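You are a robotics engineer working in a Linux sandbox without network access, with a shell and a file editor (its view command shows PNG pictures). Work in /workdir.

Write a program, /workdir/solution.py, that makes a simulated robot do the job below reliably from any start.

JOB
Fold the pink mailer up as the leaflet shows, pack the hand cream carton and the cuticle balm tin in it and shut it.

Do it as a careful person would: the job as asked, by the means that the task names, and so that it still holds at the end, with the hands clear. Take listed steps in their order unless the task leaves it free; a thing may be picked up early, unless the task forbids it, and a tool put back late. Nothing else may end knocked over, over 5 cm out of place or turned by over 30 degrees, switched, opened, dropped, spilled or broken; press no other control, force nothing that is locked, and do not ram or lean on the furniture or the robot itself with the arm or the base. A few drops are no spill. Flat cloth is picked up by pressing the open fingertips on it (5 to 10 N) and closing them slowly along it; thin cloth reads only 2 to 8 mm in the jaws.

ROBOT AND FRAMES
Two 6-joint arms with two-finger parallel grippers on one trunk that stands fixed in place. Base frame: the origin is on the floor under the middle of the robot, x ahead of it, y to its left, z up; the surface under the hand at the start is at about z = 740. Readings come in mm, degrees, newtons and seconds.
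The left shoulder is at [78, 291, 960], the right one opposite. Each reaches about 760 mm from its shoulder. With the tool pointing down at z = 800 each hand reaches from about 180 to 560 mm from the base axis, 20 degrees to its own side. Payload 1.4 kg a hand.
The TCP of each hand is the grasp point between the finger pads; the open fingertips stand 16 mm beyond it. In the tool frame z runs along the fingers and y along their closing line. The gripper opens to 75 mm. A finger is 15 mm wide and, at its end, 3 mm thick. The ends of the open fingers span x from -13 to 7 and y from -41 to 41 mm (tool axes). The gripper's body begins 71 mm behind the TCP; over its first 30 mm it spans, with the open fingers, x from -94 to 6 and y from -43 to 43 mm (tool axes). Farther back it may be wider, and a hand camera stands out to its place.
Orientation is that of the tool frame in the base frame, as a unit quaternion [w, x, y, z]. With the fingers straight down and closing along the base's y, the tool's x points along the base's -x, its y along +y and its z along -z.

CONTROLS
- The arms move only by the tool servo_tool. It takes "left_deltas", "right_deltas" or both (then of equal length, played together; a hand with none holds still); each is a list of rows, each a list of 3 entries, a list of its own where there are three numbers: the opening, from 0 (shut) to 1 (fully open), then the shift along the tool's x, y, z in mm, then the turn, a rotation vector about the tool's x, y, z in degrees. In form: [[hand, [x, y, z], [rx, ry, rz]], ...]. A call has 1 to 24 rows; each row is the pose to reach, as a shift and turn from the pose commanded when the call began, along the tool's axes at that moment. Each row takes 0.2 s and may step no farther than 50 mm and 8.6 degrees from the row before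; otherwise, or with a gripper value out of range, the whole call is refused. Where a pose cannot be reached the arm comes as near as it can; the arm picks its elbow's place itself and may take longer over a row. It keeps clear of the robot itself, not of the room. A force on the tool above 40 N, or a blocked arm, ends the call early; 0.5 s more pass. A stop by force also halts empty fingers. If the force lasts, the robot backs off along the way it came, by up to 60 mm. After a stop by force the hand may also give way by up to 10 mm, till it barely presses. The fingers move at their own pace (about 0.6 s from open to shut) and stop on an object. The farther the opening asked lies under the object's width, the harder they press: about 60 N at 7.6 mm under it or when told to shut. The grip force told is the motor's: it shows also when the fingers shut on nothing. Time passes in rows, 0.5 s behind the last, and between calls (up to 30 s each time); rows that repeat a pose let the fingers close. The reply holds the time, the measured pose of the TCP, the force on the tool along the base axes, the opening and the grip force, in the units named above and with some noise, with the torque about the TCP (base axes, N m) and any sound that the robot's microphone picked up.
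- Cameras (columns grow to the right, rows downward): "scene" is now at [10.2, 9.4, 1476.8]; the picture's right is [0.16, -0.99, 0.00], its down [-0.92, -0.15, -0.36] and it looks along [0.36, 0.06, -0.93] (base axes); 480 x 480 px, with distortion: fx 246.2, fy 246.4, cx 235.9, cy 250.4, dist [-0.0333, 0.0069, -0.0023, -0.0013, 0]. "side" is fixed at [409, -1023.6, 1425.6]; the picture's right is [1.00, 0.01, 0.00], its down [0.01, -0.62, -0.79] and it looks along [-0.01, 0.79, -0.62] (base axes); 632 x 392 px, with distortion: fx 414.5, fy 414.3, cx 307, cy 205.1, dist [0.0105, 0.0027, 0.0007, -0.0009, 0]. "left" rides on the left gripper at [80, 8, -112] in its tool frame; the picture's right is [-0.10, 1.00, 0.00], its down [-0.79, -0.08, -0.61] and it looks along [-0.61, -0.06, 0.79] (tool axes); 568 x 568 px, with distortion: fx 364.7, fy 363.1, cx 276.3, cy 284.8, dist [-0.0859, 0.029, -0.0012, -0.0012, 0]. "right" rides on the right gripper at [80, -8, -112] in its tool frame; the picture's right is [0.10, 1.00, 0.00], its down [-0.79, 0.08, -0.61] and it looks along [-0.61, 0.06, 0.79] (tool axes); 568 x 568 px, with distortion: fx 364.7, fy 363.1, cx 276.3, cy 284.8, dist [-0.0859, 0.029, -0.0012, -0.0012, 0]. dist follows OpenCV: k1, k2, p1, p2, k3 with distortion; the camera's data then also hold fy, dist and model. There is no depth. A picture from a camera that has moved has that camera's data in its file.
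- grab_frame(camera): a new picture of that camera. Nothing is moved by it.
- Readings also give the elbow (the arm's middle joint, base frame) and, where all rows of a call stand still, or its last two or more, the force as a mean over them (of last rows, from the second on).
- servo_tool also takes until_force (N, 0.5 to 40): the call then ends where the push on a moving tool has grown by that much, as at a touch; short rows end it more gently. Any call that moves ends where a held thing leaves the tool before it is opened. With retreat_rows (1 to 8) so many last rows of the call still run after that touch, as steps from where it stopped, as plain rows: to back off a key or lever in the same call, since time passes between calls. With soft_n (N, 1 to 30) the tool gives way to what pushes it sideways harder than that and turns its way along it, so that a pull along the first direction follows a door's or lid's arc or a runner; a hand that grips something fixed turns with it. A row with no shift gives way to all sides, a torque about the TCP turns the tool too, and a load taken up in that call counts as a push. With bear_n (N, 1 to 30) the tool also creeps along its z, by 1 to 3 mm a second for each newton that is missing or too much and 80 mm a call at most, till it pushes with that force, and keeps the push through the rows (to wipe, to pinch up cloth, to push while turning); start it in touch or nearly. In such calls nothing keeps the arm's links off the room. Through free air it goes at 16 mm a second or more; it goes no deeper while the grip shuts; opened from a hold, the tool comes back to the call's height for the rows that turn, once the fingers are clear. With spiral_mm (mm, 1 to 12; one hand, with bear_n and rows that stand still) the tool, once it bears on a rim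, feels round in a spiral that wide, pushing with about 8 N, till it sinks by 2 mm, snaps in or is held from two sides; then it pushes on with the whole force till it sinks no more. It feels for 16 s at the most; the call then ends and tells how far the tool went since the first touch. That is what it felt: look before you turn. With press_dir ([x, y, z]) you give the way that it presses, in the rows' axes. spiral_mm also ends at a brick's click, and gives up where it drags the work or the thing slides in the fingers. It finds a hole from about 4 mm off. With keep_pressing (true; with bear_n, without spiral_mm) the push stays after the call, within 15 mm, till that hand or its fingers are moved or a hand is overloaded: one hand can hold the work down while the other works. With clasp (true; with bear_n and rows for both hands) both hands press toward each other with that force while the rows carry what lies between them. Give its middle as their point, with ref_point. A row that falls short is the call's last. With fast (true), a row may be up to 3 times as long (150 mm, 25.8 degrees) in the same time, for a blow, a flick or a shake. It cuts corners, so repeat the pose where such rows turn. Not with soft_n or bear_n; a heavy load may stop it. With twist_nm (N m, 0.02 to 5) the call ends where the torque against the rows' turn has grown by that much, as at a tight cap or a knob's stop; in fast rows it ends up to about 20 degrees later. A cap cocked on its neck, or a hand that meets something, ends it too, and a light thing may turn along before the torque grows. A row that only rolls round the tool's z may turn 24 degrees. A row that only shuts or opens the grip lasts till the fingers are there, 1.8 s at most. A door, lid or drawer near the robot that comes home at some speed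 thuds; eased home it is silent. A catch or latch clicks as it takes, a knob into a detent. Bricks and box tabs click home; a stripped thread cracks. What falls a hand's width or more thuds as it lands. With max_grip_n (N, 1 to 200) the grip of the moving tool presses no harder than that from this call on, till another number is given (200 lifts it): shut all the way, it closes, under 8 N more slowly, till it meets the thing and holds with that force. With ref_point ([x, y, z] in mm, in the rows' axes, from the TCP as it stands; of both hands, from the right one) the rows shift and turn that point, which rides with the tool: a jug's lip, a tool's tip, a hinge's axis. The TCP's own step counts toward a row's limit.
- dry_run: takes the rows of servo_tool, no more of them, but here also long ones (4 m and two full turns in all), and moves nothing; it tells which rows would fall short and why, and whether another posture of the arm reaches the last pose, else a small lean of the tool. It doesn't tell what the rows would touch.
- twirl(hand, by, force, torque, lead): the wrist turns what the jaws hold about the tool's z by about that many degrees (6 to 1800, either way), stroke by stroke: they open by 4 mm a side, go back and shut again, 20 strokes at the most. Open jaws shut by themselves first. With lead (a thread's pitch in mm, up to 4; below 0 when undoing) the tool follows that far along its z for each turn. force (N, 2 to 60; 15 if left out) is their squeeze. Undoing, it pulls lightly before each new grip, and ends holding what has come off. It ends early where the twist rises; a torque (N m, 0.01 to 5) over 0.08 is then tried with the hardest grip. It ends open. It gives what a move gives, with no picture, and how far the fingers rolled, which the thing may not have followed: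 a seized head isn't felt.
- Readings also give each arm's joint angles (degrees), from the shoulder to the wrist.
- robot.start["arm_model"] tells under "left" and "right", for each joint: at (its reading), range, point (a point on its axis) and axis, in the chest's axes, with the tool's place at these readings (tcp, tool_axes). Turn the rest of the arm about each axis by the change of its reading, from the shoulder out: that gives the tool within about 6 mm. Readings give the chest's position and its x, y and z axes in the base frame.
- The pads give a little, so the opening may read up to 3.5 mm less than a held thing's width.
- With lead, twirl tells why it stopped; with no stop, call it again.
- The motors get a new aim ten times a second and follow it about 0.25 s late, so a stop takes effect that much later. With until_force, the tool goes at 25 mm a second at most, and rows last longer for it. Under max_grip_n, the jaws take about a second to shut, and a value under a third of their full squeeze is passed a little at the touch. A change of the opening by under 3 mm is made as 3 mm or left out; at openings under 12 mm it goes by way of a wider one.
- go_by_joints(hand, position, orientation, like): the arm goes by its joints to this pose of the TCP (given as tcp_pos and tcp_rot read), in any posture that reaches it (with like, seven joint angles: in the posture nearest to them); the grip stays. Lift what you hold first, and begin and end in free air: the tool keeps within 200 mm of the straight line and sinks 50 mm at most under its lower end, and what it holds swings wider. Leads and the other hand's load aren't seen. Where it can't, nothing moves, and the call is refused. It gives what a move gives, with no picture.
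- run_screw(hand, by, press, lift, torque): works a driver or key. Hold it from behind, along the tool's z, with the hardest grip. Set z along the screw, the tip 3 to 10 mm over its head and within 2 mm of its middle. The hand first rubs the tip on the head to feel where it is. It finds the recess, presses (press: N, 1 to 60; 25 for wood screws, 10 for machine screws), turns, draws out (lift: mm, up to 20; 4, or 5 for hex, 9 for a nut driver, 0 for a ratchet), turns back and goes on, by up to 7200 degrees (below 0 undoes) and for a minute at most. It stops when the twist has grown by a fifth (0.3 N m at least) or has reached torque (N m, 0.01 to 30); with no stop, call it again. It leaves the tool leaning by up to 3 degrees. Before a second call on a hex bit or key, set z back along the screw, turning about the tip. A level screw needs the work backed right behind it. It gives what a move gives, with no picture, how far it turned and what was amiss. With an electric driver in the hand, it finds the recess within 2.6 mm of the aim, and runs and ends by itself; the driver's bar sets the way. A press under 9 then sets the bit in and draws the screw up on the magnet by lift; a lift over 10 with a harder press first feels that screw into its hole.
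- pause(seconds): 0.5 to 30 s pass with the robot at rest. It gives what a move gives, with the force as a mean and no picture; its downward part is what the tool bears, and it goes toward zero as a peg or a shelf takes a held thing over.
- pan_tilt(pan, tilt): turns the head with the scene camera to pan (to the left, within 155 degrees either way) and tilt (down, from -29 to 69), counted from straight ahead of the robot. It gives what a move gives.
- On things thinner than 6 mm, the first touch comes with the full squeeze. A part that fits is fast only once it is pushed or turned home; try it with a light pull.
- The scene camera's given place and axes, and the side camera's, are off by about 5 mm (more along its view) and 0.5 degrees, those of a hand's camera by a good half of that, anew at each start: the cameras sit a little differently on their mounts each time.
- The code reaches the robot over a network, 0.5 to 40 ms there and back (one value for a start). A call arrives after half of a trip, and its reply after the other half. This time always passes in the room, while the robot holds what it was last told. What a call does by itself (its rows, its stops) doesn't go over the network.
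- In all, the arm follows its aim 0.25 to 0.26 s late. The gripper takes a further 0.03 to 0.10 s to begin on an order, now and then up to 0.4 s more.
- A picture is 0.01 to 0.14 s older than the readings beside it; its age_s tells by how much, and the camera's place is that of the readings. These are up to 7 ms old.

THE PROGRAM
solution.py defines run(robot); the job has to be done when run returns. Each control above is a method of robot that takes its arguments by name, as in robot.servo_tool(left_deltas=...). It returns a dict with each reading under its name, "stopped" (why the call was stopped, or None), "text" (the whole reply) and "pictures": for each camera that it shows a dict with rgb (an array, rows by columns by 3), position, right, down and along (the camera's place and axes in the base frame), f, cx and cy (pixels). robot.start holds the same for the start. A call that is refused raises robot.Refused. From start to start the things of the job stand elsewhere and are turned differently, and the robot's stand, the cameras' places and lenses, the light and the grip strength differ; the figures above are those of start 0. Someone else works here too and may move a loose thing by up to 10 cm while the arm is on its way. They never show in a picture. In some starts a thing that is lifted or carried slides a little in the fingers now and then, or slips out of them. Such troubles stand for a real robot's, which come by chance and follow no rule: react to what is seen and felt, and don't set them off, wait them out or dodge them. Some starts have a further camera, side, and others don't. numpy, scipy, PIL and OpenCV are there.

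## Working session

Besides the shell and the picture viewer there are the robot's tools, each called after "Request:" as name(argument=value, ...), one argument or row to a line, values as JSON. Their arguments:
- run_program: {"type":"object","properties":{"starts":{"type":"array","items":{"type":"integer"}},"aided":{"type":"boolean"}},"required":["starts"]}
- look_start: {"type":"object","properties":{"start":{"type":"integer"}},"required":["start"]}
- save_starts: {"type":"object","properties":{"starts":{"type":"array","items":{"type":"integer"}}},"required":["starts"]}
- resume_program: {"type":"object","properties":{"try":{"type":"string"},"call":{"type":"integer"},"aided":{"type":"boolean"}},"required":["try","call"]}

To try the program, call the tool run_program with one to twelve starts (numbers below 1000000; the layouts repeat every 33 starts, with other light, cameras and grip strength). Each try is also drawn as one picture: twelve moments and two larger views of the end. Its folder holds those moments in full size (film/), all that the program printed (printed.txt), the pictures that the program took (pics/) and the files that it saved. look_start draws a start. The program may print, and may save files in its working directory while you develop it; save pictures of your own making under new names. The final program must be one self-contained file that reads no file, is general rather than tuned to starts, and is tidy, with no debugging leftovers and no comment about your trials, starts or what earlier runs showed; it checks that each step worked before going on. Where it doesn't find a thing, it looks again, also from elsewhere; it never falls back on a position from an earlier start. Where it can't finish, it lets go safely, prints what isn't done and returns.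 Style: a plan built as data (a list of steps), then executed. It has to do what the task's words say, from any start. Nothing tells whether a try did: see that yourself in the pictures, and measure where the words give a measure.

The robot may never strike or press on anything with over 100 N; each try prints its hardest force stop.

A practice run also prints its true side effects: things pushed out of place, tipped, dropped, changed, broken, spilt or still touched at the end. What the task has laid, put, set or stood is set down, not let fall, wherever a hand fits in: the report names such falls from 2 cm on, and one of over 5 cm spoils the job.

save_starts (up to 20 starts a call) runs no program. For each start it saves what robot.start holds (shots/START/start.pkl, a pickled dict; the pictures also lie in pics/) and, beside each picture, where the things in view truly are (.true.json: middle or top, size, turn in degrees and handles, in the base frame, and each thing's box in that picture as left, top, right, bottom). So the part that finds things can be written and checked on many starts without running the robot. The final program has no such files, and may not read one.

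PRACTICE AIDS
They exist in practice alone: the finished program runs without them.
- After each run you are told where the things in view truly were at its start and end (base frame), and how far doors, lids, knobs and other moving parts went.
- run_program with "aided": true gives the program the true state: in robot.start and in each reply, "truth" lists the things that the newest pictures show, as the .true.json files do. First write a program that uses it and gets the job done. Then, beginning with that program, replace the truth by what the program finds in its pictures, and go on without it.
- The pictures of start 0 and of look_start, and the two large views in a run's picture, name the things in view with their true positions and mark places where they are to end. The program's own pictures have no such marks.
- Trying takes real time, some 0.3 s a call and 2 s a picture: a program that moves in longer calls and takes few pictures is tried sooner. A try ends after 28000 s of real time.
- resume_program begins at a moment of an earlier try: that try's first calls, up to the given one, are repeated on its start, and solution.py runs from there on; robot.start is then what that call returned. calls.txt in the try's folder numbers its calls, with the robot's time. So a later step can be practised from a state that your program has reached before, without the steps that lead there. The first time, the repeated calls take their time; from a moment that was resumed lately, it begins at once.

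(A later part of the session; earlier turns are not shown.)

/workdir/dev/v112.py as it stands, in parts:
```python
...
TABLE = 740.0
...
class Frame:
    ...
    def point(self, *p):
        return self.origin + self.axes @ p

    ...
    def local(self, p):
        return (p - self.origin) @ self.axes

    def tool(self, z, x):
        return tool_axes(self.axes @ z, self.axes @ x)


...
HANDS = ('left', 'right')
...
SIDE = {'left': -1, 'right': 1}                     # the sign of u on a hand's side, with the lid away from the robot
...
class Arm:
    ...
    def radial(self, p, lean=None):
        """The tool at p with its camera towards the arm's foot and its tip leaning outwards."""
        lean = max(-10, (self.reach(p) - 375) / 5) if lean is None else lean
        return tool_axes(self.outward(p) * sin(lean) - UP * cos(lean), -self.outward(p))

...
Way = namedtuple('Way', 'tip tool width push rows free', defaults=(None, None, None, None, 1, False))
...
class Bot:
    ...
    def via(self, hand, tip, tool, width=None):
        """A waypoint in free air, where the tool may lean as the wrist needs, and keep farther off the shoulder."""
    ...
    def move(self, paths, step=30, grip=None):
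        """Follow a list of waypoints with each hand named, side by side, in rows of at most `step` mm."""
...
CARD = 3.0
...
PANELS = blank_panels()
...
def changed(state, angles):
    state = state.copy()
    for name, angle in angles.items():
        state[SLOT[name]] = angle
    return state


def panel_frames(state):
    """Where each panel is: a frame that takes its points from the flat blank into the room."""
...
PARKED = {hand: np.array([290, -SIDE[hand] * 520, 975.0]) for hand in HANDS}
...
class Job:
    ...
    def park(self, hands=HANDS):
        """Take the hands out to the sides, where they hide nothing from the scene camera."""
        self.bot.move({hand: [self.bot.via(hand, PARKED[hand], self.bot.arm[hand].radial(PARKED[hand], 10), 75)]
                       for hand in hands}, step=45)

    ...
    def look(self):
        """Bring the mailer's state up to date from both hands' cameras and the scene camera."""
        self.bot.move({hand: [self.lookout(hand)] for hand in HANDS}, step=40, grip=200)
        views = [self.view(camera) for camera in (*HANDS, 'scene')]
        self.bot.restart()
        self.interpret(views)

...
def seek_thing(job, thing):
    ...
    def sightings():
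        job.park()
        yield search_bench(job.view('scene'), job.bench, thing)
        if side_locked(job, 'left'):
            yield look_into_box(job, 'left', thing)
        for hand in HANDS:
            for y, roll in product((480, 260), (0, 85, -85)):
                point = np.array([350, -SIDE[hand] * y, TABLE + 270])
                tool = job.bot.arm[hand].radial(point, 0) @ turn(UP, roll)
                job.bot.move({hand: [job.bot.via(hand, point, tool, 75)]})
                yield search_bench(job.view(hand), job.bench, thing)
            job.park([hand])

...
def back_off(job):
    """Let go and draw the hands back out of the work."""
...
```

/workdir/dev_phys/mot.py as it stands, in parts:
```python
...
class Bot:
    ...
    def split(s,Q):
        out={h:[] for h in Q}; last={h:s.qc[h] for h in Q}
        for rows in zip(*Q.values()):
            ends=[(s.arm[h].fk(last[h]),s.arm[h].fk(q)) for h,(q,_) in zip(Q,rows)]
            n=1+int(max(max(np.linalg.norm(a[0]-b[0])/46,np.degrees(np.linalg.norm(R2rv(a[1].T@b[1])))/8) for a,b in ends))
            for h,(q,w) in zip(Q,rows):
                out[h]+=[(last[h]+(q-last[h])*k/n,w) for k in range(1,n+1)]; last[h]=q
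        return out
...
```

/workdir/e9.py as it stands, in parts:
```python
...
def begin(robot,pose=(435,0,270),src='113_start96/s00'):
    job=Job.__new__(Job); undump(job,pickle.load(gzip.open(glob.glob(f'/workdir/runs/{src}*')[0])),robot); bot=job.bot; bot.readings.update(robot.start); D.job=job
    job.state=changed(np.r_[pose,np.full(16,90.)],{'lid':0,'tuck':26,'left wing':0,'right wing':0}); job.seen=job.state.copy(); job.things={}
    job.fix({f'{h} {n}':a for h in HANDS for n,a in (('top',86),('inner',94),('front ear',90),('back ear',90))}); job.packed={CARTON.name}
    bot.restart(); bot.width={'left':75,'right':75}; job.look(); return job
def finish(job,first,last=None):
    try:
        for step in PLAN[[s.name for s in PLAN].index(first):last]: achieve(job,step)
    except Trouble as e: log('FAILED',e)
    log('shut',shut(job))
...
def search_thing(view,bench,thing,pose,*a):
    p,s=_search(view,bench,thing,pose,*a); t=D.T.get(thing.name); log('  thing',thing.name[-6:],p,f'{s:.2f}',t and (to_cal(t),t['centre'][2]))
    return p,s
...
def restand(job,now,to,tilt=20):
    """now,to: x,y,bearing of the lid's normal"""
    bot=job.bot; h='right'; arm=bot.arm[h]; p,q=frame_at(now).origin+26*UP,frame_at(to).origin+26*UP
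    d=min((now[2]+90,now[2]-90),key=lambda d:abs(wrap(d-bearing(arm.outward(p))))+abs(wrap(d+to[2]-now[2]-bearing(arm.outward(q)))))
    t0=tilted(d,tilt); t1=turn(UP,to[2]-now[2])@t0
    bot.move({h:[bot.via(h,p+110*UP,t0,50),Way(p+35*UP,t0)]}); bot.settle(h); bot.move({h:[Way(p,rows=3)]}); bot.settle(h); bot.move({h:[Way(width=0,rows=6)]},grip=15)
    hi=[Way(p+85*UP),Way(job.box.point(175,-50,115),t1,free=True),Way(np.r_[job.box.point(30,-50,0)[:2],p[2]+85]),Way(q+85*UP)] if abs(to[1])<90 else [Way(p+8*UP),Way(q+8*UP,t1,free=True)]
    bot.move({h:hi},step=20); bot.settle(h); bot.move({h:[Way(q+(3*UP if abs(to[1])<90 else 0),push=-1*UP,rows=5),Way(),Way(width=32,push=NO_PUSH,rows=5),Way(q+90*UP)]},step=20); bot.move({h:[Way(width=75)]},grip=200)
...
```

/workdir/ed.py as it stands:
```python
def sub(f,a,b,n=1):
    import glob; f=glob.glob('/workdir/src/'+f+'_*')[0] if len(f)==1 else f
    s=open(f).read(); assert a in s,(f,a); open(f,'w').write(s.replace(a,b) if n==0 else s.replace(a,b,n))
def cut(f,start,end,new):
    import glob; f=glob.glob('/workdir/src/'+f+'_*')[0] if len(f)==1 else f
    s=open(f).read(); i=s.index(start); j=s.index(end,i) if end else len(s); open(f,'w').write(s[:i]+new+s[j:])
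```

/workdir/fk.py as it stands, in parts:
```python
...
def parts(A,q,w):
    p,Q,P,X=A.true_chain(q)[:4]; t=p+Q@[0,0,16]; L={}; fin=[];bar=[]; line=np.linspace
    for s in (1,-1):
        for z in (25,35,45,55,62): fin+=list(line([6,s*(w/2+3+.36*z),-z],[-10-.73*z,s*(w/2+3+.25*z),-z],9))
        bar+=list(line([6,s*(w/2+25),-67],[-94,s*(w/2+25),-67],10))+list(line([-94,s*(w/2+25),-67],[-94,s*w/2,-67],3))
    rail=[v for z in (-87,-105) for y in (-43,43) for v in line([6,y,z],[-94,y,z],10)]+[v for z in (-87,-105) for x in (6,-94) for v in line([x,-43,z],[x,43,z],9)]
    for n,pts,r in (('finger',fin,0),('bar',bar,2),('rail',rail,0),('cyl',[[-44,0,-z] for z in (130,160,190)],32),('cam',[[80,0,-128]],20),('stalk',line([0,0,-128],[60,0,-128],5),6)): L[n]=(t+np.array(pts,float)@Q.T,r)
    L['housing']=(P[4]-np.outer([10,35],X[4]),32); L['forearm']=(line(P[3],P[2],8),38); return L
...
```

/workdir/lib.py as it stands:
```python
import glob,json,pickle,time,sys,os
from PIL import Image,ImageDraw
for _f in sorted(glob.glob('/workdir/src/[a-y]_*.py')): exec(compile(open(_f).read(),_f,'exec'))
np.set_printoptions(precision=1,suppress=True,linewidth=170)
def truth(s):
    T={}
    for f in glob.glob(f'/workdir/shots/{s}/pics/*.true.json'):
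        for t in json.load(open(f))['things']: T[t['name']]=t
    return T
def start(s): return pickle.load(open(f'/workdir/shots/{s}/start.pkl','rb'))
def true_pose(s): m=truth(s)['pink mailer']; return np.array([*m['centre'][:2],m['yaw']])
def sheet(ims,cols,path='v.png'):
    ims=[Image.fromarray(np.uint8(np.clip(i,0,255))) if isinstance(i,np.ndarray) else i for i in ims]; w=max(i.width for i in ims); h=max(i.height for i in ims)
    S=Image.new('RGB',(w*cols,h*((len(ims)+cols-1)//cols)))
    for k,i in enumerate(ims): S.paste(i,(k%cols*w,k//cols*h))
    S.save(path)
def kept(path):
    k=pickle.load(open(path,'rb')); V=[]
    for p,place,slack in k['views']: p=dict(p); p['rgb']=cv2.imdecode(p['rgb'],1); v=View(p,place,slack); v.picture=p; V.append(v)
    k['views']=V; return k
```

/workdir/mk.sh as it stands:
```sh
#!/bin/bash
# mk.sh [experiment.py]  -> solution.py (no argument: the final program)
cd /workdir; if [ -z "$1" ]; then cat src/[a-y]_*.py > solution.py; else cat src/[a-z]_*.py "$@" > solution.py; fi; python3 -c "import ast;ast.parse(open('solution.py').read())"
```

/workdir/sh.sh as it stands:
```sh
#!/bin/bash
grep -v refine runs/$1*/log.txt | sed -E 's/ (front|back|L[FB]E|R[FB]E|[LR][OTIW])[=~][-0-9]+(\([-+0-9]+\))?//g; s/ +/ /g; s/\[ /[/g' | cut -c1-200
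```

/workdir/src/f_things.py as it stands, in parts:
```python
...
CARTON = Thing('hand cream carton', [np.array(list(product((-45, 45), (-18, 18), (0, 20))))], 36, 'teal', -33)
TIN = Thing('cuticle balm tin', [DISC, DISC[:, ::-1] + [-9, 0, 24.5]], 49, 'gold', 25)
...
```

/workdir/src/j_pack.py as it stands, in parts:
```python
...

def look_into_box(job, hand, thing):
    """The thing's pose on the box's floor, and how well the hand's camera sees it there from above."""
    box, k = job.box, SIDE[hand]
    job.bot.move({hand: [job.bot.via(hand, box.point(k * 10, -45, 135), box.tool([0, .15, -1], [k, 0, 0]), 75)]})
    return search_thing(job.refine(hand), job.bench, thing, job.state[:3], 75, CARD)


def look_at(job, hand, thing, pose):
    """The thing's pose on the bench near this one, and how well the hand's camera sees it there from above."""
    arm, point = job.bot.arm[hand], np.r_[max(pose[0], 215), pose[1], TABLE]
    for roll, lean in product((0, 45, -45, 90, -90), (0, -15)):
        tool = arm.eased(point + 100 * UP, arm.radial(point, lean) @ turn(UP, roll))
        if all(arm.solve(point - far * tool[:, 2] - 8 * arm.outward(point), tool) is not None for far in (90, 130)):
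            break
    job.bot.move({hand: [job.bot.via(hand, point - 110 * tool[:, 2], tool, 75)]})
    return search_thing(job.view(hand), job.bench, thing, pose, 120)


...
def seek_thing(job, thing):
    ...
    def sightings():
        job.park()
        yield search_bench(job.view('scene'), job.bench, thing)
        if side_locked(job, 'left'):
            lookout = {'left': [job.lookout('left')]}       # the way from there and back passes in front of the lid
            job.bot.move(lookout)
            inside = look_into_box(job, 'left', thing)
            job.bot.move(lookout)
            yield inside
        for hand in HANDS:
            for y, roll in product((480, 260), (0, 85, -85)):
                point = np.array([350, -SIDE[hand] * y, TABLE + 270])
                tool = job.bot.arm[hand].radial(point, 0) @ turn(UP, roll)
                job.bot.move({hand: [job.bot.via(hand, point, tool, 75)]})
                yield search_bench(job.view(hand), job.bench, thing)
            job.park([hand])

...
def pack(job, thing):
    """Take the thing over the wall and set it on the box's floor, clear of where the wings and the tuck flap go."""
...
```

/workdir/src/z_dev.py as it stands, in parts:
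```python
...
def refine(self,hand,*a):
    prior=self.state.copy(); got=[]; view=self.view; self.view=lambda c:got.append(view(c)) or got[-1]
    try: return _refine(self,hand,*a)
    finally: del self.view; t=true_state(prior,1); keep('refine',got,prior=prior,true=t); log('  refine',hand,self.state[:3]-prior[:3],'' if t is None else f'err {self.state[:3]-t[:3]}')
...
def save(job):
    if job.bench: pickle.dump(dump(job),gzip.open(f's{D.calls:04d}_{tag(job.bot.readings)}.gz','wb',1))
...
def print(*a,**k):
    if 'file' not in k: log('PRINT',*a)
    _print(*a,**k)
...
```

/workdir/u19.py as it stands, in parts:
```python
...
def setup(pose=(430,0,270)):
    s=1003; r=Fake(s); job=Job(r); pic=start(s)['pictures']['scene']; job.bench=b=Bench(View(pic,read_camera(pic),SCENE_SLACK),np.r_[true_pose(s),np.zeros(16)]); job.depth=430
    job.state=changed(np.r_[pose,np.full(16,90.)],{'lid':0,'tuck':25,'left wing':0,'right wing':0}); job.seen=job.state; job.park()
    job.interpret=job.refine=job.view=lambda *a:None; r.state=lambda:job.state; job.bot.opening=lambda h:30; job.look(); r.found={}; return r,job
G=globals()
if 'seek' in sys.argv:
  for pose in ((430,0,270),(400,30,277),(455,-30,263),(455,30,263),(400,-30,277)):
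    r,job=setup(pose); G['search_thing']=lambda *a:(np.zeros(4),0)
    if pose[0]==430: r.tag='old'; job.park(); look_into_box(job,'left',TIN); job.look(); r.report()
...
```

```bash
cd /workdir && cat > u20.py <<'E'
exec(open('u19.py').read().split("G=globals()")[0]); G=globals(); G['search_thing']=lambda *a:(np.zeros(4),0)
def clear(r,h,x):
    best=(999,)
    for part,(pts,rad) in parts(r.K[h],r.q[h],r.w[h]).items():
        for name,f in panel_frames(x).items():
            if name not in('lid','tuck','left wing','right wing'): continue
            l=f.local(pts); poly=np.float32(PANELS[name].outline)
            for a in l[np.abs(l[:,2])<rad+70]: best=min(best,(np.hypot(max(0,-cv2.pointPolygonTest(poly,(float(a[0]),float(a[1])),True)),a[2]-1.5)-rad-1.5,part+'/'+name))
    return best
for pose in ((430,0,270),(460,-15,284),(400,30,280),(455,-30,258),(455,30,258),(400,-30,282)):
  for h in HANDS:
    r,job=setup(pose); job.state=changed(job.state,{'tuck':30}); L=[]; r.check=lambda hs:L.append(clear(r,h,job.state))
    try:
        look_into_box(job,h,TIN); a=min(L),L[-1]; L.clear(); job.look(); b=min(L); L.clear()
        look_into_box(job,h,TIN); L.clear(); back_off(job); job.look(); print(pose,h,'in %.0f %s'%a[0],'at %.0f'%a[1][0],'out %.0f %s'%b,'back off %.0f %s'%min(L))
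    except Trouble as e: print(pose,h,e)
E
python u20.py; python - <<'E'
from PIL import Image, ImageDraw
import glob
fs=[f for f in sorted(glob.glob('runs/116_start96/pics/*.png'),key=lambda f:int(f.split('/')[-1].split('_')[0])) if 'side' not in f and 'scene' not in f]
fs=[f for f in fs if 660<int(f.split('/')[-1].split('_')[0])<765]
print([f.split('/')[-1] for f in fs])
E
```

```text
(430, 0, 270) left in 5 bar/tuck at 24 out 6 bar/tuck back off 24 bar/tuck
(430, 0, 270) right in 5 bar/tuck at 24 out 6 bar/tuck back off 24 bar/tuck
(460, -15, 284) left in -1 finger/tuck at 25 out -1 finger/tuck back off 25 bar/tuck
(460, -15, 284) right in 12 bar/tuck at 23 out 15 bar/tuck back off 23 bar/tuck
(400, 30, 280) left in -1 finger/tuck at 22 out -1 finger/tuck back off 22 bar/tuck
(400, 30, 280) right in 9 bar/tuck at 23 out 13 bar/tuck back off 23 bar/tuck
(455, -30, 258) left in 11 bar/tuck at 24 out 13 bar/tuck back off 24 bar/tuck
(455, -30, 258) right in -1 finger/tuck at 24 out -1 finger/tuck back off 24 bar/tuck
(455, 30, 258) left in 10 bar/tuck at 21 out 14 bar/tuck back off 21 bar/tuck
(455, 30, 258) right in 1 finger/tuck at 25 out 1 finger/tuck back off 25 bar/tuck
(400, -30, 282) left in -2 bar/tuck at 24 out -1 finger/tuck back off 24 bar/tuck
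(400, -30, 282) right in 8 bar/tuck at 21 out 13 bar/tuck back off 21 bar/tuck
['671_left.png', '672_right.png', '680_left.png', '685_left.png', '686_right.png', '694_left.png', '697_left.png', '698_right.png', '703_left.png', '708_left.png', '709_right.png', '714_right.png', '719_left.png', '720_right.png', '728_left.png', '733_left.png', '734_right.png', '742_left.png', '745_left.png', '746_right.png', '751_left.png', '756_left.png', '757_right.png', '762_right.png']
```

```bash
cd /workdir && python - <<'E'
exec(open('ed.py').read())
cut('j','def look_into_box','def look_at','''def look_into_box(job, hand, thing):
    """The thing's pose on the box's floor, and how well the hand's camera sees it there from above.
    The hand comes and goes by the front, clear of the lid."""
    bot, box, k = job.bot, job.box, SIDE[hand]
    front, above = (bot.via(hand, box.point(k * u, v, z), box.tool([0, .15, -1], [k, 0, 0]), 75)
                    for u, v, z in ((130, -90, 160), (10, -45, 135)))
    bot.move({hand: [front, above]})
    view = job.refine(hand)
    bot.move({hand: [front]})
    return search_thing(view, job.bench, thing, job.state[:3], 75, CARD)


''')
cut('j',"            lookout = {'left'","        for hand in HANDS:\n            for y, roll","            yield look_into_box(job, 'left', thing)\n")
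E
cat >> u20.py <<'E'
    try:
        job.park(); L.clear(); look_into_box(job,h,TIN); a=min(L); L.clear(); pt=np.array([350,-SIDE[h]*480,TABLE+270]); job.bot.move({h:[job.bot.via(h,pt,job.bot.arm[h].radial(pt,0),75)]}); b=min(L)
        job.look(); th=TIN if h=='right' else CARTON; job.things={th.name:np.r_[job.box.point(th.u,3,0)[:2],0,0]}; G['search_thing']=lambda *a:(np.r_[job.box.point(th.u,3,0)[:2],job.state[2]+90,0],1); hf=hand_for; G['hand_for']=lambda p:h; L.clear(); pack(job,th); job.look(); c=min(L); G['hand_for']=hf
        job.things={th.name:np.r_[390,-SIDE[h]*400,0,0]}; G['search_thing']=lambda v,b,t,p,*a:(np.r_[p[:2],0,0],1); L.clear(); pack(job,th); job.look()
        print('     parked %.0f %s'%a,'to sweep %.0f %s'%b,'repack %.0f %s'%c,'pack %.0f %s'%min(L))
    except Trouble as e: print(pose,h,e)
E
python u20.py
```

```text
(430, 0, 270) left in 21 bar/tuck at 65 out 59 bar/tuck back off 65 bar/tuck
     parked 21 bar/tuck to sweep 38 bar/tuck repack -17 cyl/tuck pack 4 bar/tuck
(430, 0, 270) right in 21 bar/tuck at 65 out 59 bar/tuck back off 65 bar/tuck
     parked 21 bar/tuck to sweep 38 bar/tuck repack -18 cyl/tuck pack 4 bar/tuck
(460, -15, 284) left in 20 bar/tuck at 64 out 45 bar/tuck back off 64 bar/tuck
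     parked 20 bar/tuck to sweep 40 bar/tuck repack -11 cyl/tuck pack 4 bar/tuck
(460, -15, 284) right in 22 bar/tuck at 66 out 68 bar/tuck back off 66 bar/tuck
     parked 22 bar/tuck to sweep 58 bar/tuck repack -15 cyl/tuck pack 2 housing/tuck
(400, 30, 280) left in 23 bar/tuck at 64 out 48 bar/tuck back off 64 bar/tuck
     parked 23 bar/tuck to sweep 28 bar/tuck repack -19 cyl/tuck pack 4 bar/tuck
(400, 30, 280) right in 22 bar/tuck at 65 out 63 bar/tuck back off 65 bar/tuck
     parked 22 bar/tuck to sweep 41 bar/tuck repack -18 cyl/tuck pack 4 bar/tuck
(455, -30, 258) left in 21 bar/tuck at 66 out 65 bar/tuck back off 66 bar/tuck
     parked 21 bar/tuck to sweep 56 bar/tuck repack -3 bar/tuck pack 3 bar/tuck
(455, -30, 258) right in 21 bar/tuck at 65 out 49 bar/tuck back off 65 bar/tuck
     parked 21 bar/tuck to sweep 34 bar/tuck repack -17 cyl/tuck pack 4 bar/tuck
(455, 30, 258) left in 22 bar/tuck at 66 out 66 bar/tuck back off 66 bar/tuck
     parked 22 bar/tuck to sweep 53 bar/tuck repack -18 cyl/tuck pack 3 bar/tuck
(455, 30, 258) right in 23 bar/tuck at 64 out 47 bar/tuck back off 64 bar/tuck
     parked 23 bar/tuck to sweep 40 bar/tuck repack -4 cyl/tuck pack 4 bar/tuck
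(400, -30, 282) left in 24 bar/tuck at 63 out 44 bar/tuck back off 63 bar/tuck
     parked 20 bar/tuck to sweep 30 bar/tuck repack -20 cyl/tuck pack 4 bar/tuck
(400, -30, 282) right in 22 bar/tuck at 66 out 65 bar/tuck back off 66 bar/tuck
     parked 22 bar/tuck to sweep 44 bar/tuck repack -13 cyl/tuck pack 3 bar/tuck
```

```bash
cd /workdir && grep -n -A3 "def side_locked" src/i_tray.py; sed -i "s/job.seen=job.state; job.park()/job.seen=job.state; job.fix({f'{h} {n}':a for h in HANDS for n,a in (('top',86),('inner',94),('front ear',90),('back ear',90))}); job.park()/" u19.py; python u20.py | grep parked | head -6; python u19.py seek
```

```text
209:def side_locked(job, hand):
210-    return f'{hand} inner' in job.fixed and job.angle(f'{hand} outer') > 80
211-
212-
     parked 21 bar/tuck to sweep 38 bar/tuck repack 1 bar/tuck pack 4 bar/tuck
     parked 21 bar/tuck to sweep 38 bar/tuck repack 1 bar/tuck pack 4 bar/tuck
     parked 20 bar/tuck to sweep 40 bar/tuck repack 2 bar/tuck pack 4 bar/tuck
     parked 22 bar/tuck to sweep 58 bar/tuck repack 1 housing/tuck pack 2 housing/tuck
     parked 23 bar/tuck to sweep 28 bar/tuck repack 1 bar/tuck pack 4 bar/tuck
     parked 22 bar/tuck to sweep 41 bar/tuck repack 1 bar/tuck pack 4 bar/tuck
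```

```bash
cd /workdir && cat > x.py <<'E'
def run(robot):
    job=begin(robot); restand(job,np.r_[478,-258,106],np.r_[425,-42,120]); job.bot.move({'right':[Way(job.box.point(60,-100,130))]}); job.look()
    finish(job,'pack the cuticle balm tin')
E
./mk.sh e9.py x.py
```

```text
(no output)
```

Request:
resume_program(
  try="112_start96",
  call=593,
  aided=true,
)

```text
start 96: the program ran to its end; ended at 1429 s after 246 calls; force stops 0; side effects: none; picture: runs/118_start96/film.png
truly, at the start (base frame, mm): pink mailer middle [485.0, -23.0, 741.0], turned 136.0 degrees; hand cream carton middle [438.0, 234.0, 750.0], turned 102.0 degrees; pink mailer inside top [483.0, -26.0, 743.0], turned 136.0 degrees; cuticle balm tin middle [371.0, -339.0, 749.0], turned -117.0 degrees; pink mailer lid middle [364.0, -149.0, 741.0], turned to -0.0 degrees (shut 90.0, open 0.0); pink mailer tuck flap middle [307.0, -208.0, 741.0], turned to -0.0 degrees (shut 90.0, open 0.0); pink mailer right lid wing middle [288.0, -76.0, 741.0], turned to 0.0 degrees (shut 90.0, open 0.0); pink mailer back wall middle [424.0, -87.0, 741.0], turned to -0.0 degrees (shut 90.0, open 0.0); pink mailer right back ear middle [342.0, -6.0, 741.0], turned to 0.0 degrees (shut 90.0, open 0.0); pink mailer left lid wing middle [439.0, -222.0, 741.0], turned to 0.0 degrees (shut 90.0, open 0.0); pink mailer left back ear middle [508.0, -165.0, 741.0], turned to 0.0 degrees (shut 90.0, open 0.0); pink mailer right outer wall middle [395.0, 64.0, 741.0], turned to -0.0 degrees (shut 90.0, open 0.0); pink mailer right wall top middle [370.0, 88.0, 741.0], turned to 0.0 degrees (shut 90.0, open 0.0); pink mailer right inner wall middle [346.0, 112.0, 741.0], turned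 to 0.0 degrees (shut 90.0, open 0.0); pink mailer left outer wall middle [575.0, -110.0, 741.0], turned to -0.0 degrees (shut 90.0, open 0.0); pink mailer left wall top middle [600.0, -134.0, 741.0], turned to 0.0 degrees (shut 90.0, open 0.0)
truly, at the end (base frame, mm): pink mailer middle [443.0, -3.0, 741.0], turned -91.0 degrees; hand cream carton middle [440.0, 36.0, 753.0], turned -179.0 degrees; pink mailer inside top [447.0, -3.0, 743.0], turned -91.0 degrees; cuticle balm tin middle [445.0, -31.0, 768.0], turned 178.0 degrees; pink mailer left wall top middle [446.0, 87.0, 805.0], turned to 78.9 degrees (shut 90.0, open 0.0); pink mailer right wall top middle [441.0, -93.0, 804.0], turned to 90.8 degrees (shut 90.0, open 0.0); pink mailer left outer wall middle [446.0, 90.0, 773.0], turned to 89.7 degrees (shut 90.0, open 0.0); pink mailer right outer wall middle [441.0, -97.0, 773.0], turned to 89.6 degrees (shut 90.0, open 0.0); pink mailer left inner wall middle [445.0, 83.0, 775.0], turned to 100.3 degrees (shut 90.0, open 0.0); pink mailer left lid wing middle [446.0, 76.0, 779.0], turned to 95.4 degrees (shut 90.0, open 0.0); pink mailer right inner wall middle [441.0, -90.0, 773.0], turned to 88.5 degrees (shut 90.0, open 0.0); pink mailer right lid wing middle [443.0, -83.0, 779.0], turned to 95.6 degrees (shut 90.0, open 0.0); pink mailer lid middle [444.0, -3.0, 802.0], turned to 91.5 degrees (shut 90.0, open 0.0); pink mailer front wall middle [387.0, -2.0, 773.0], turned to 89.3 degrees (shut 90.0, open 0.0); pink mailer tuck flap middle [390.0, -2.0, 772.0], turned to 88.1 degrees (shut 90.0, open 0.0); pink mailer back wall middle [499.0, -5.0, 773.0], turned to 90.9 degrees (shut 90.0, open 0.0)
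truly, parts that move: pink mailer lid turns from 90 (shut) to 0 (open) degrees: -0 at the start, -5.9 to 91.5 on the way, 91.5 at the end; pink mailer tuck flap turns from 90 (shut) to 0 (open) degrees: -0 at the start, -0 to 118.9 on the way, 88.1 at the end; pink mailer right lid wing turns from 90 (shut) to 0 (open) degrees: 0 at the start, -1.6 to 161.2 on the way, 95.6 at the end; pink mailer back wall turns from 90 (shut) to 0 (open) degrees: -0 at the start, -0 to 91.2 on the way, 90.9 at the end; pink mailer right back ear turns from 90 (shut) to 0 (open) degrees: 0 at the start, 0 to 90.1 on the way, 89.5 at the end; pink mailer left lid wing turns from 90 (shut) to 0 (open) degrees: 0 at the start, -0.2 to 160.9 on the way, 95.4 at the end; pink mailer left back ear turns from 90 (shut) to 0 (open) degrees: 0 at the start, 0 to 90 on the way, 89.5 at the end; pink mailer right outer wall turns from 90 (shut) to 0 (open) degrees: -0 at the start, -0 to 90.4 on the way, 89.6 at the end
pack the cuticle balm tin: the mailer is not where it was seen
```

```bash
cd /workdir; ./mk.sh; ./sh.sh 118 | grep -v "\-207 -657" | sed 's/array//; s/thing lm tin//' | head -70; python - <<'E'
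from PIL import Image, ImageDraw
import glob
fs=[f for f in sorted(glob.glob('runs/118_start96/pics/*.png'),key=lambda f:int(f.split('/')[-1].split('_')[0])) if 'side' not in f and '000_' not in f][3:21]
W=280
im=Image.new('RGB',(W*6,W*3))
for i,f in enumerate(fs):
    p=Image.open(f).convert('RGB'); p=(p.crop((180,140,300,260)) if 'scene' in f else p).resize((W,W)); ImageDraw.Draw(p).text((4,4),f.split('/')[-1],fill=(0,255,255)); im.paste(p,((i%6)*W,(i//6)*W))
im.save('m1.png')
E
```

```text
78 look 0.7s [435.4 -4.9 270.2] err[-0.2 1. -0.1] tuck=23
99 look 0.8s [453.4 -11.9 280.2] err[-0.4 -0.7 0.2] tuck=24
99 STEP put the cuticle balm tin aside t=1046
101  [486 -16 120 1] 0.28 (([482.4, -17.8, -146.8]), 768.0)
105  [481.8 -19.2 294.3 1. ] 0.62 (([482.4, -17.8, -146.8]), 768.0)
111 look 0.8s [453.4 -11.9 280.2] err[-0.2 -0.2 0.1] tuck=24
111 STEP pack the cuticle balm tin t=1066
114  [478.6 -17.2 311. 1. ] 0.59 (([482.4, -17.8, -146.8]), 768.0)
138 PRINT pack the cuticle balm tin: the mailer is not where it was seen
147 look 0.8s [463.4 -5.8 279.2] err[0.4 0.2 0.6] tuck=24
147 STEP put the cuticle balm tin aside t=1113
149  [484 -32 87 1] 0.28 (([485.5, -30.8, -170.8]), 767.0)
153  [483.5 -30.9 448.8 1. ] 0.53 (([485.5, -30.8, -170.8]), 767.0)
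159 look 0.8s [463.4 -5.8 279.2] err[0.6 0.3 0.6] tuck=24
159 STEP turn the box to face the robot t=1133
169 look 0.8s [458.4 -0.8 270.2] err[-1.1 -0.9 -0.4] tuck=24
169 STEP pack the cuticle balm tin t=1150
172  [478.6 -26.8 274.9 1. ] 0.75 (([480.5, -28.8, 179.2]), 768.0)
192  [454.4 -29.1 273.9 1. ] 0.71 (([457.5, -29.8, 179.2]), 768.0)
198 look 0.8s [461.4 -3.8 270.2] err[0.4 0.5 0.1] tuck=24
198 STEP turn the box to face the robot t=1190
208 look 0.7s [447.4 -3.9 268.2] err[-0.5 0.5 0.2] tuck=24
208 STEP fold the left wing t=1206
231 look 0.9s [447.4 -2.9 268.2] err[0.1 -0.2 0.2] tuck=21
231 STEP fold the right wing t=1255
254 look 0.9s [448.4 -3.9 269.2] err[0.5 -0.1 -0.4] tuck=21
254 STEP fold the tuck flap t=1304
274 look 1.2s [448.4 -3.9 269.2] err[0.3 0.5 -0.2] tuck=64
274 STEP bend the lid forwards t=1346
292 look 1.3s [448.4 -2.9 269.2] err[-0. 0.1 -0.2] lid=38 tuck=64(+3)
292 STEP shut the lid t=1382
316 look 1.2s [448.4 -2.9 269.2] err[0.6 0.1 -0.2] lid=92 tuck=88
316 shut True
```

View /workdir/m1.png

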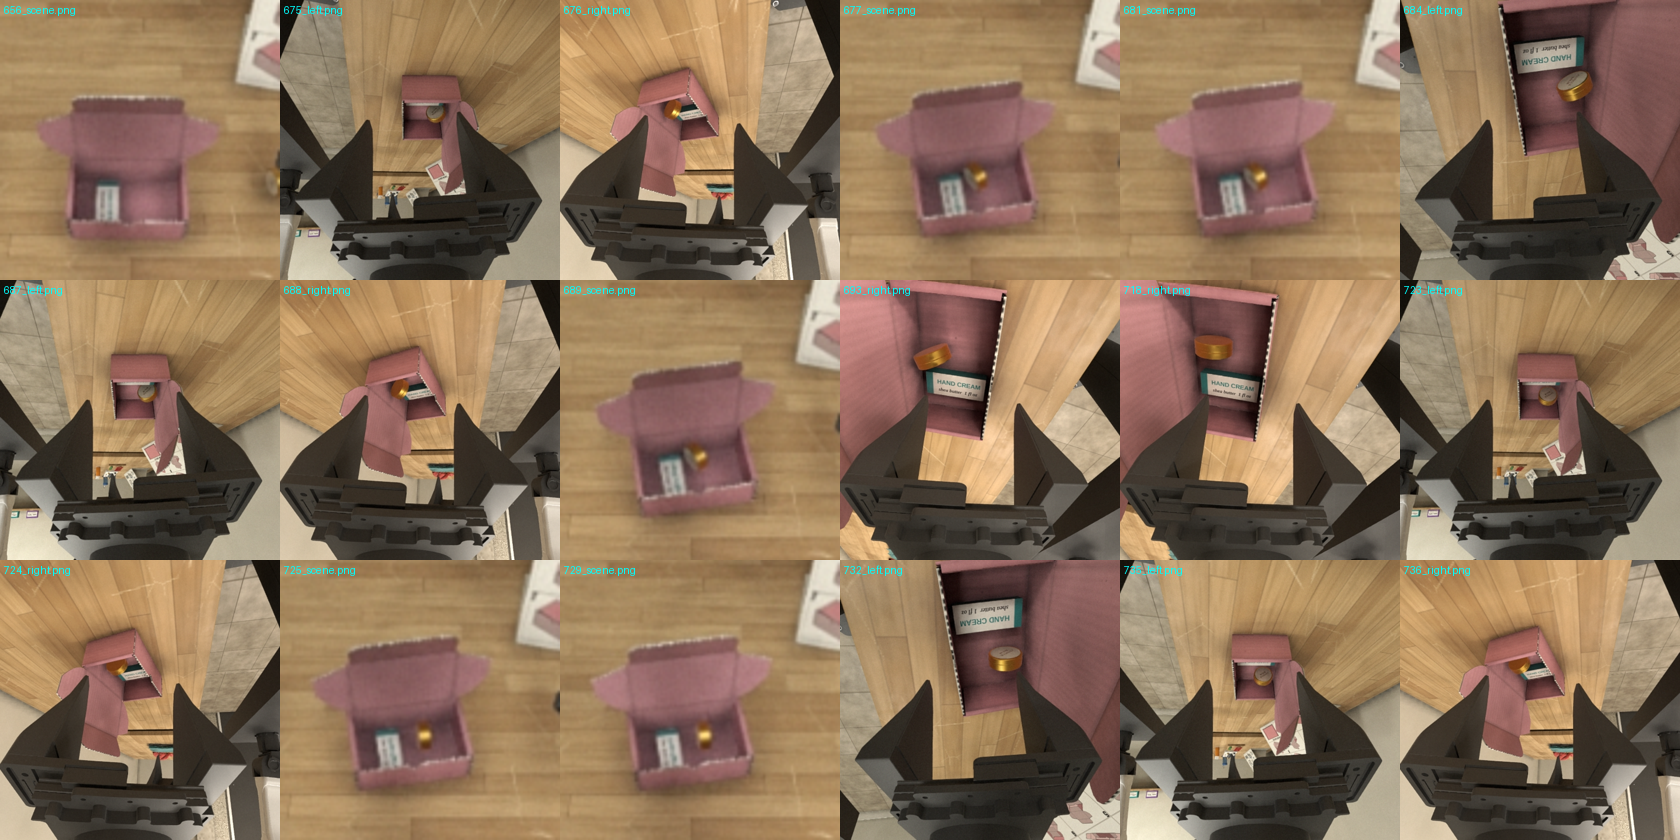

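```bash
cd /workdir && ./mk.sh && awk 'length>120' solution.py | head; diff dev/v112.py solution.py | grep '^>' | cut -c3-; python -m pyflakes solution.py 2>/dev/null | head; python fake.py 1003 q | tail -3; cp solution.py dev/v119.py; cp -r src dev/src119
```

```text
# A thing's bodies are its corners as it lies and, for the tin, as it stands on its rim, which it may do after a slip.
# Its pose is x, y, its turn and the number of its body. u is where it goes in the box.
Thing = namedtuple('Thing', 'name bodies width mark u')
DISC = np.array([(24.5 * cos(a), 24.5 * sin(a), z) for a in range(0, 360, 15) for z in (0, 18)])
CARTON = Thing('hand cream carton', [np.array(list(product((-45, 45), (-18, 18), (0, 20))))], 36, 'teal', -33)
TIN = Thing('cuticle balm tin', [DISC, DISC[:, ::-1] + [-9, 0, 24.5]], 49, 'gold', 25)


def on_rim(pose):
    return pose[3] == 1
    top, at = thing.bodies[0][:, 2].max(), view.place[0] - (TABLE + floor) * UP
        points = np.stack([x, y, np.full(x.shape, TABLE + floor + top)], -1)
        for k, yaw in ((k, pose[2] + by) for k, body in enumerate(thing.bodies) for by in turns
                       if body is not DISC or by == 0):
            corners = thing.bodies[k] @ turn(UP, yaw).T
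            rays = corners + np.r_[pose[:2], 0] - at
            outline = corners + rays * (top - corners[:, 2:]) / rays[:, 2:]
            hull = cv2.convexHull(np.int32((outline[:, 1::-1] / cell + margin) * 16))
            found.append((score * .9 ** k, np.r_[pose[:2] + cell * np.array([row - half, column - half]), yaw, k]))
    """Whether the thing is in the box, or lies flat, out of the way, where it can be taken as the box needs it."""
    pose = job.things.get(thing.name)
        pose is not None and not on_rim(pose) and from_work(job, pose) > 325 and any(grasps(job, thing, [PACK_TILT])))
    """The thing's pose on the box's floor, and how well the hand's camera sees it there from above.
    The hand comes and goes by the front, clear of the lid."""
    bot, box, k = job.bot, job.box, SIDE[hand]
    front, above = (bot.via(hand, box.point(k * u, v, z), box.tool([0, .15, -1], [k, 0, 0]), 75)
                    for u, v, z in ((130, -90, 160), (10, -45, 135)))
    bot.move({hand: [front, above]})
    view = job.refine(hand)
    bot.move({hand: [front]})
    return search_thing(view, job.bench, thing, job.state[:3], 75, CARD)
    if length(seen[:2] - pose[:2]) > 22 or on_rim(seen) != on_rim(pose):
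        raise Trouble(f'the {thing.name} lies otherwise than it was seen')
    *half, height = thing.bodies[0].max(0)
    inner = np.maximum(np.array(half) - 22, 0)
    spot = lying.point(*np.clip(50 * (way @ lying.axes)[:2], -inner, inner), height + 4)
def lid_side(job, hand, standing):
    """Which way the lid of a tin on its rim faces, as seen from the robot's side and away from the mailer."""
    side = np.sign(standing.axes[:, 0] @ (.6 * unit(standing.origin - job.box.origin) - heading(0))) or 1
    tip, tool = job.bot.aim[hand]
    job.bot.move({hand: [job.bot.via(hand, tip + standing.vector(side * 110, 0, 30), tool)]})
    view = job.view(hand)
    face = np.array([[standing.point(side * 9, y, z + 25) for y in range(-10, 11, 2)] for z in range(-10, 11, 2)])
    pale, gold = (sample(mark, view.project(face), 0).mean() for mark in (view.pale, view.gold))
    return side if pale > gold else -side


def topple(job, thing):
    """Push a tin that stands on its rim over by its lid, so that it lies lid up."""
    bot, hand = job.bot, hand_for(job.things[thing.name])
    standing = frame_at(sight_thing(job, hand, thing))
    side = lid_side(job, hand, standing)
    start, end = standing.point(side * 40, 0, 40), standing.point(-side * 12, 0, 40)
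    tool = reaching(bot.arm[hand], start)
    bot.move({hand: [bot.via(hand, start + 70 * UP, tool, 0), Way(start, tool)]}, step=20)
    del job.things[thing.name]
    bot.move({hand: [Way(end), Way(end + 70 * UP)]}, step=10)


    if on_rim(job.things[thing.name]):
        topple(job, thing)
        return seek_thing(job, thing)
        u, v, _ = np.transpose([job.box.local(frame_at(pose).point(*p)) for p in thing.bodies[int(pose[3])]])
1003 puth putc layb liftf liftf liftt liftt raiseb foldf turnb turnb liftl liftl liftr liftr foldl foldr setw raisel raiser rolll rollr packh packc foldl foldr foldt bendl shutl 1014 536
```

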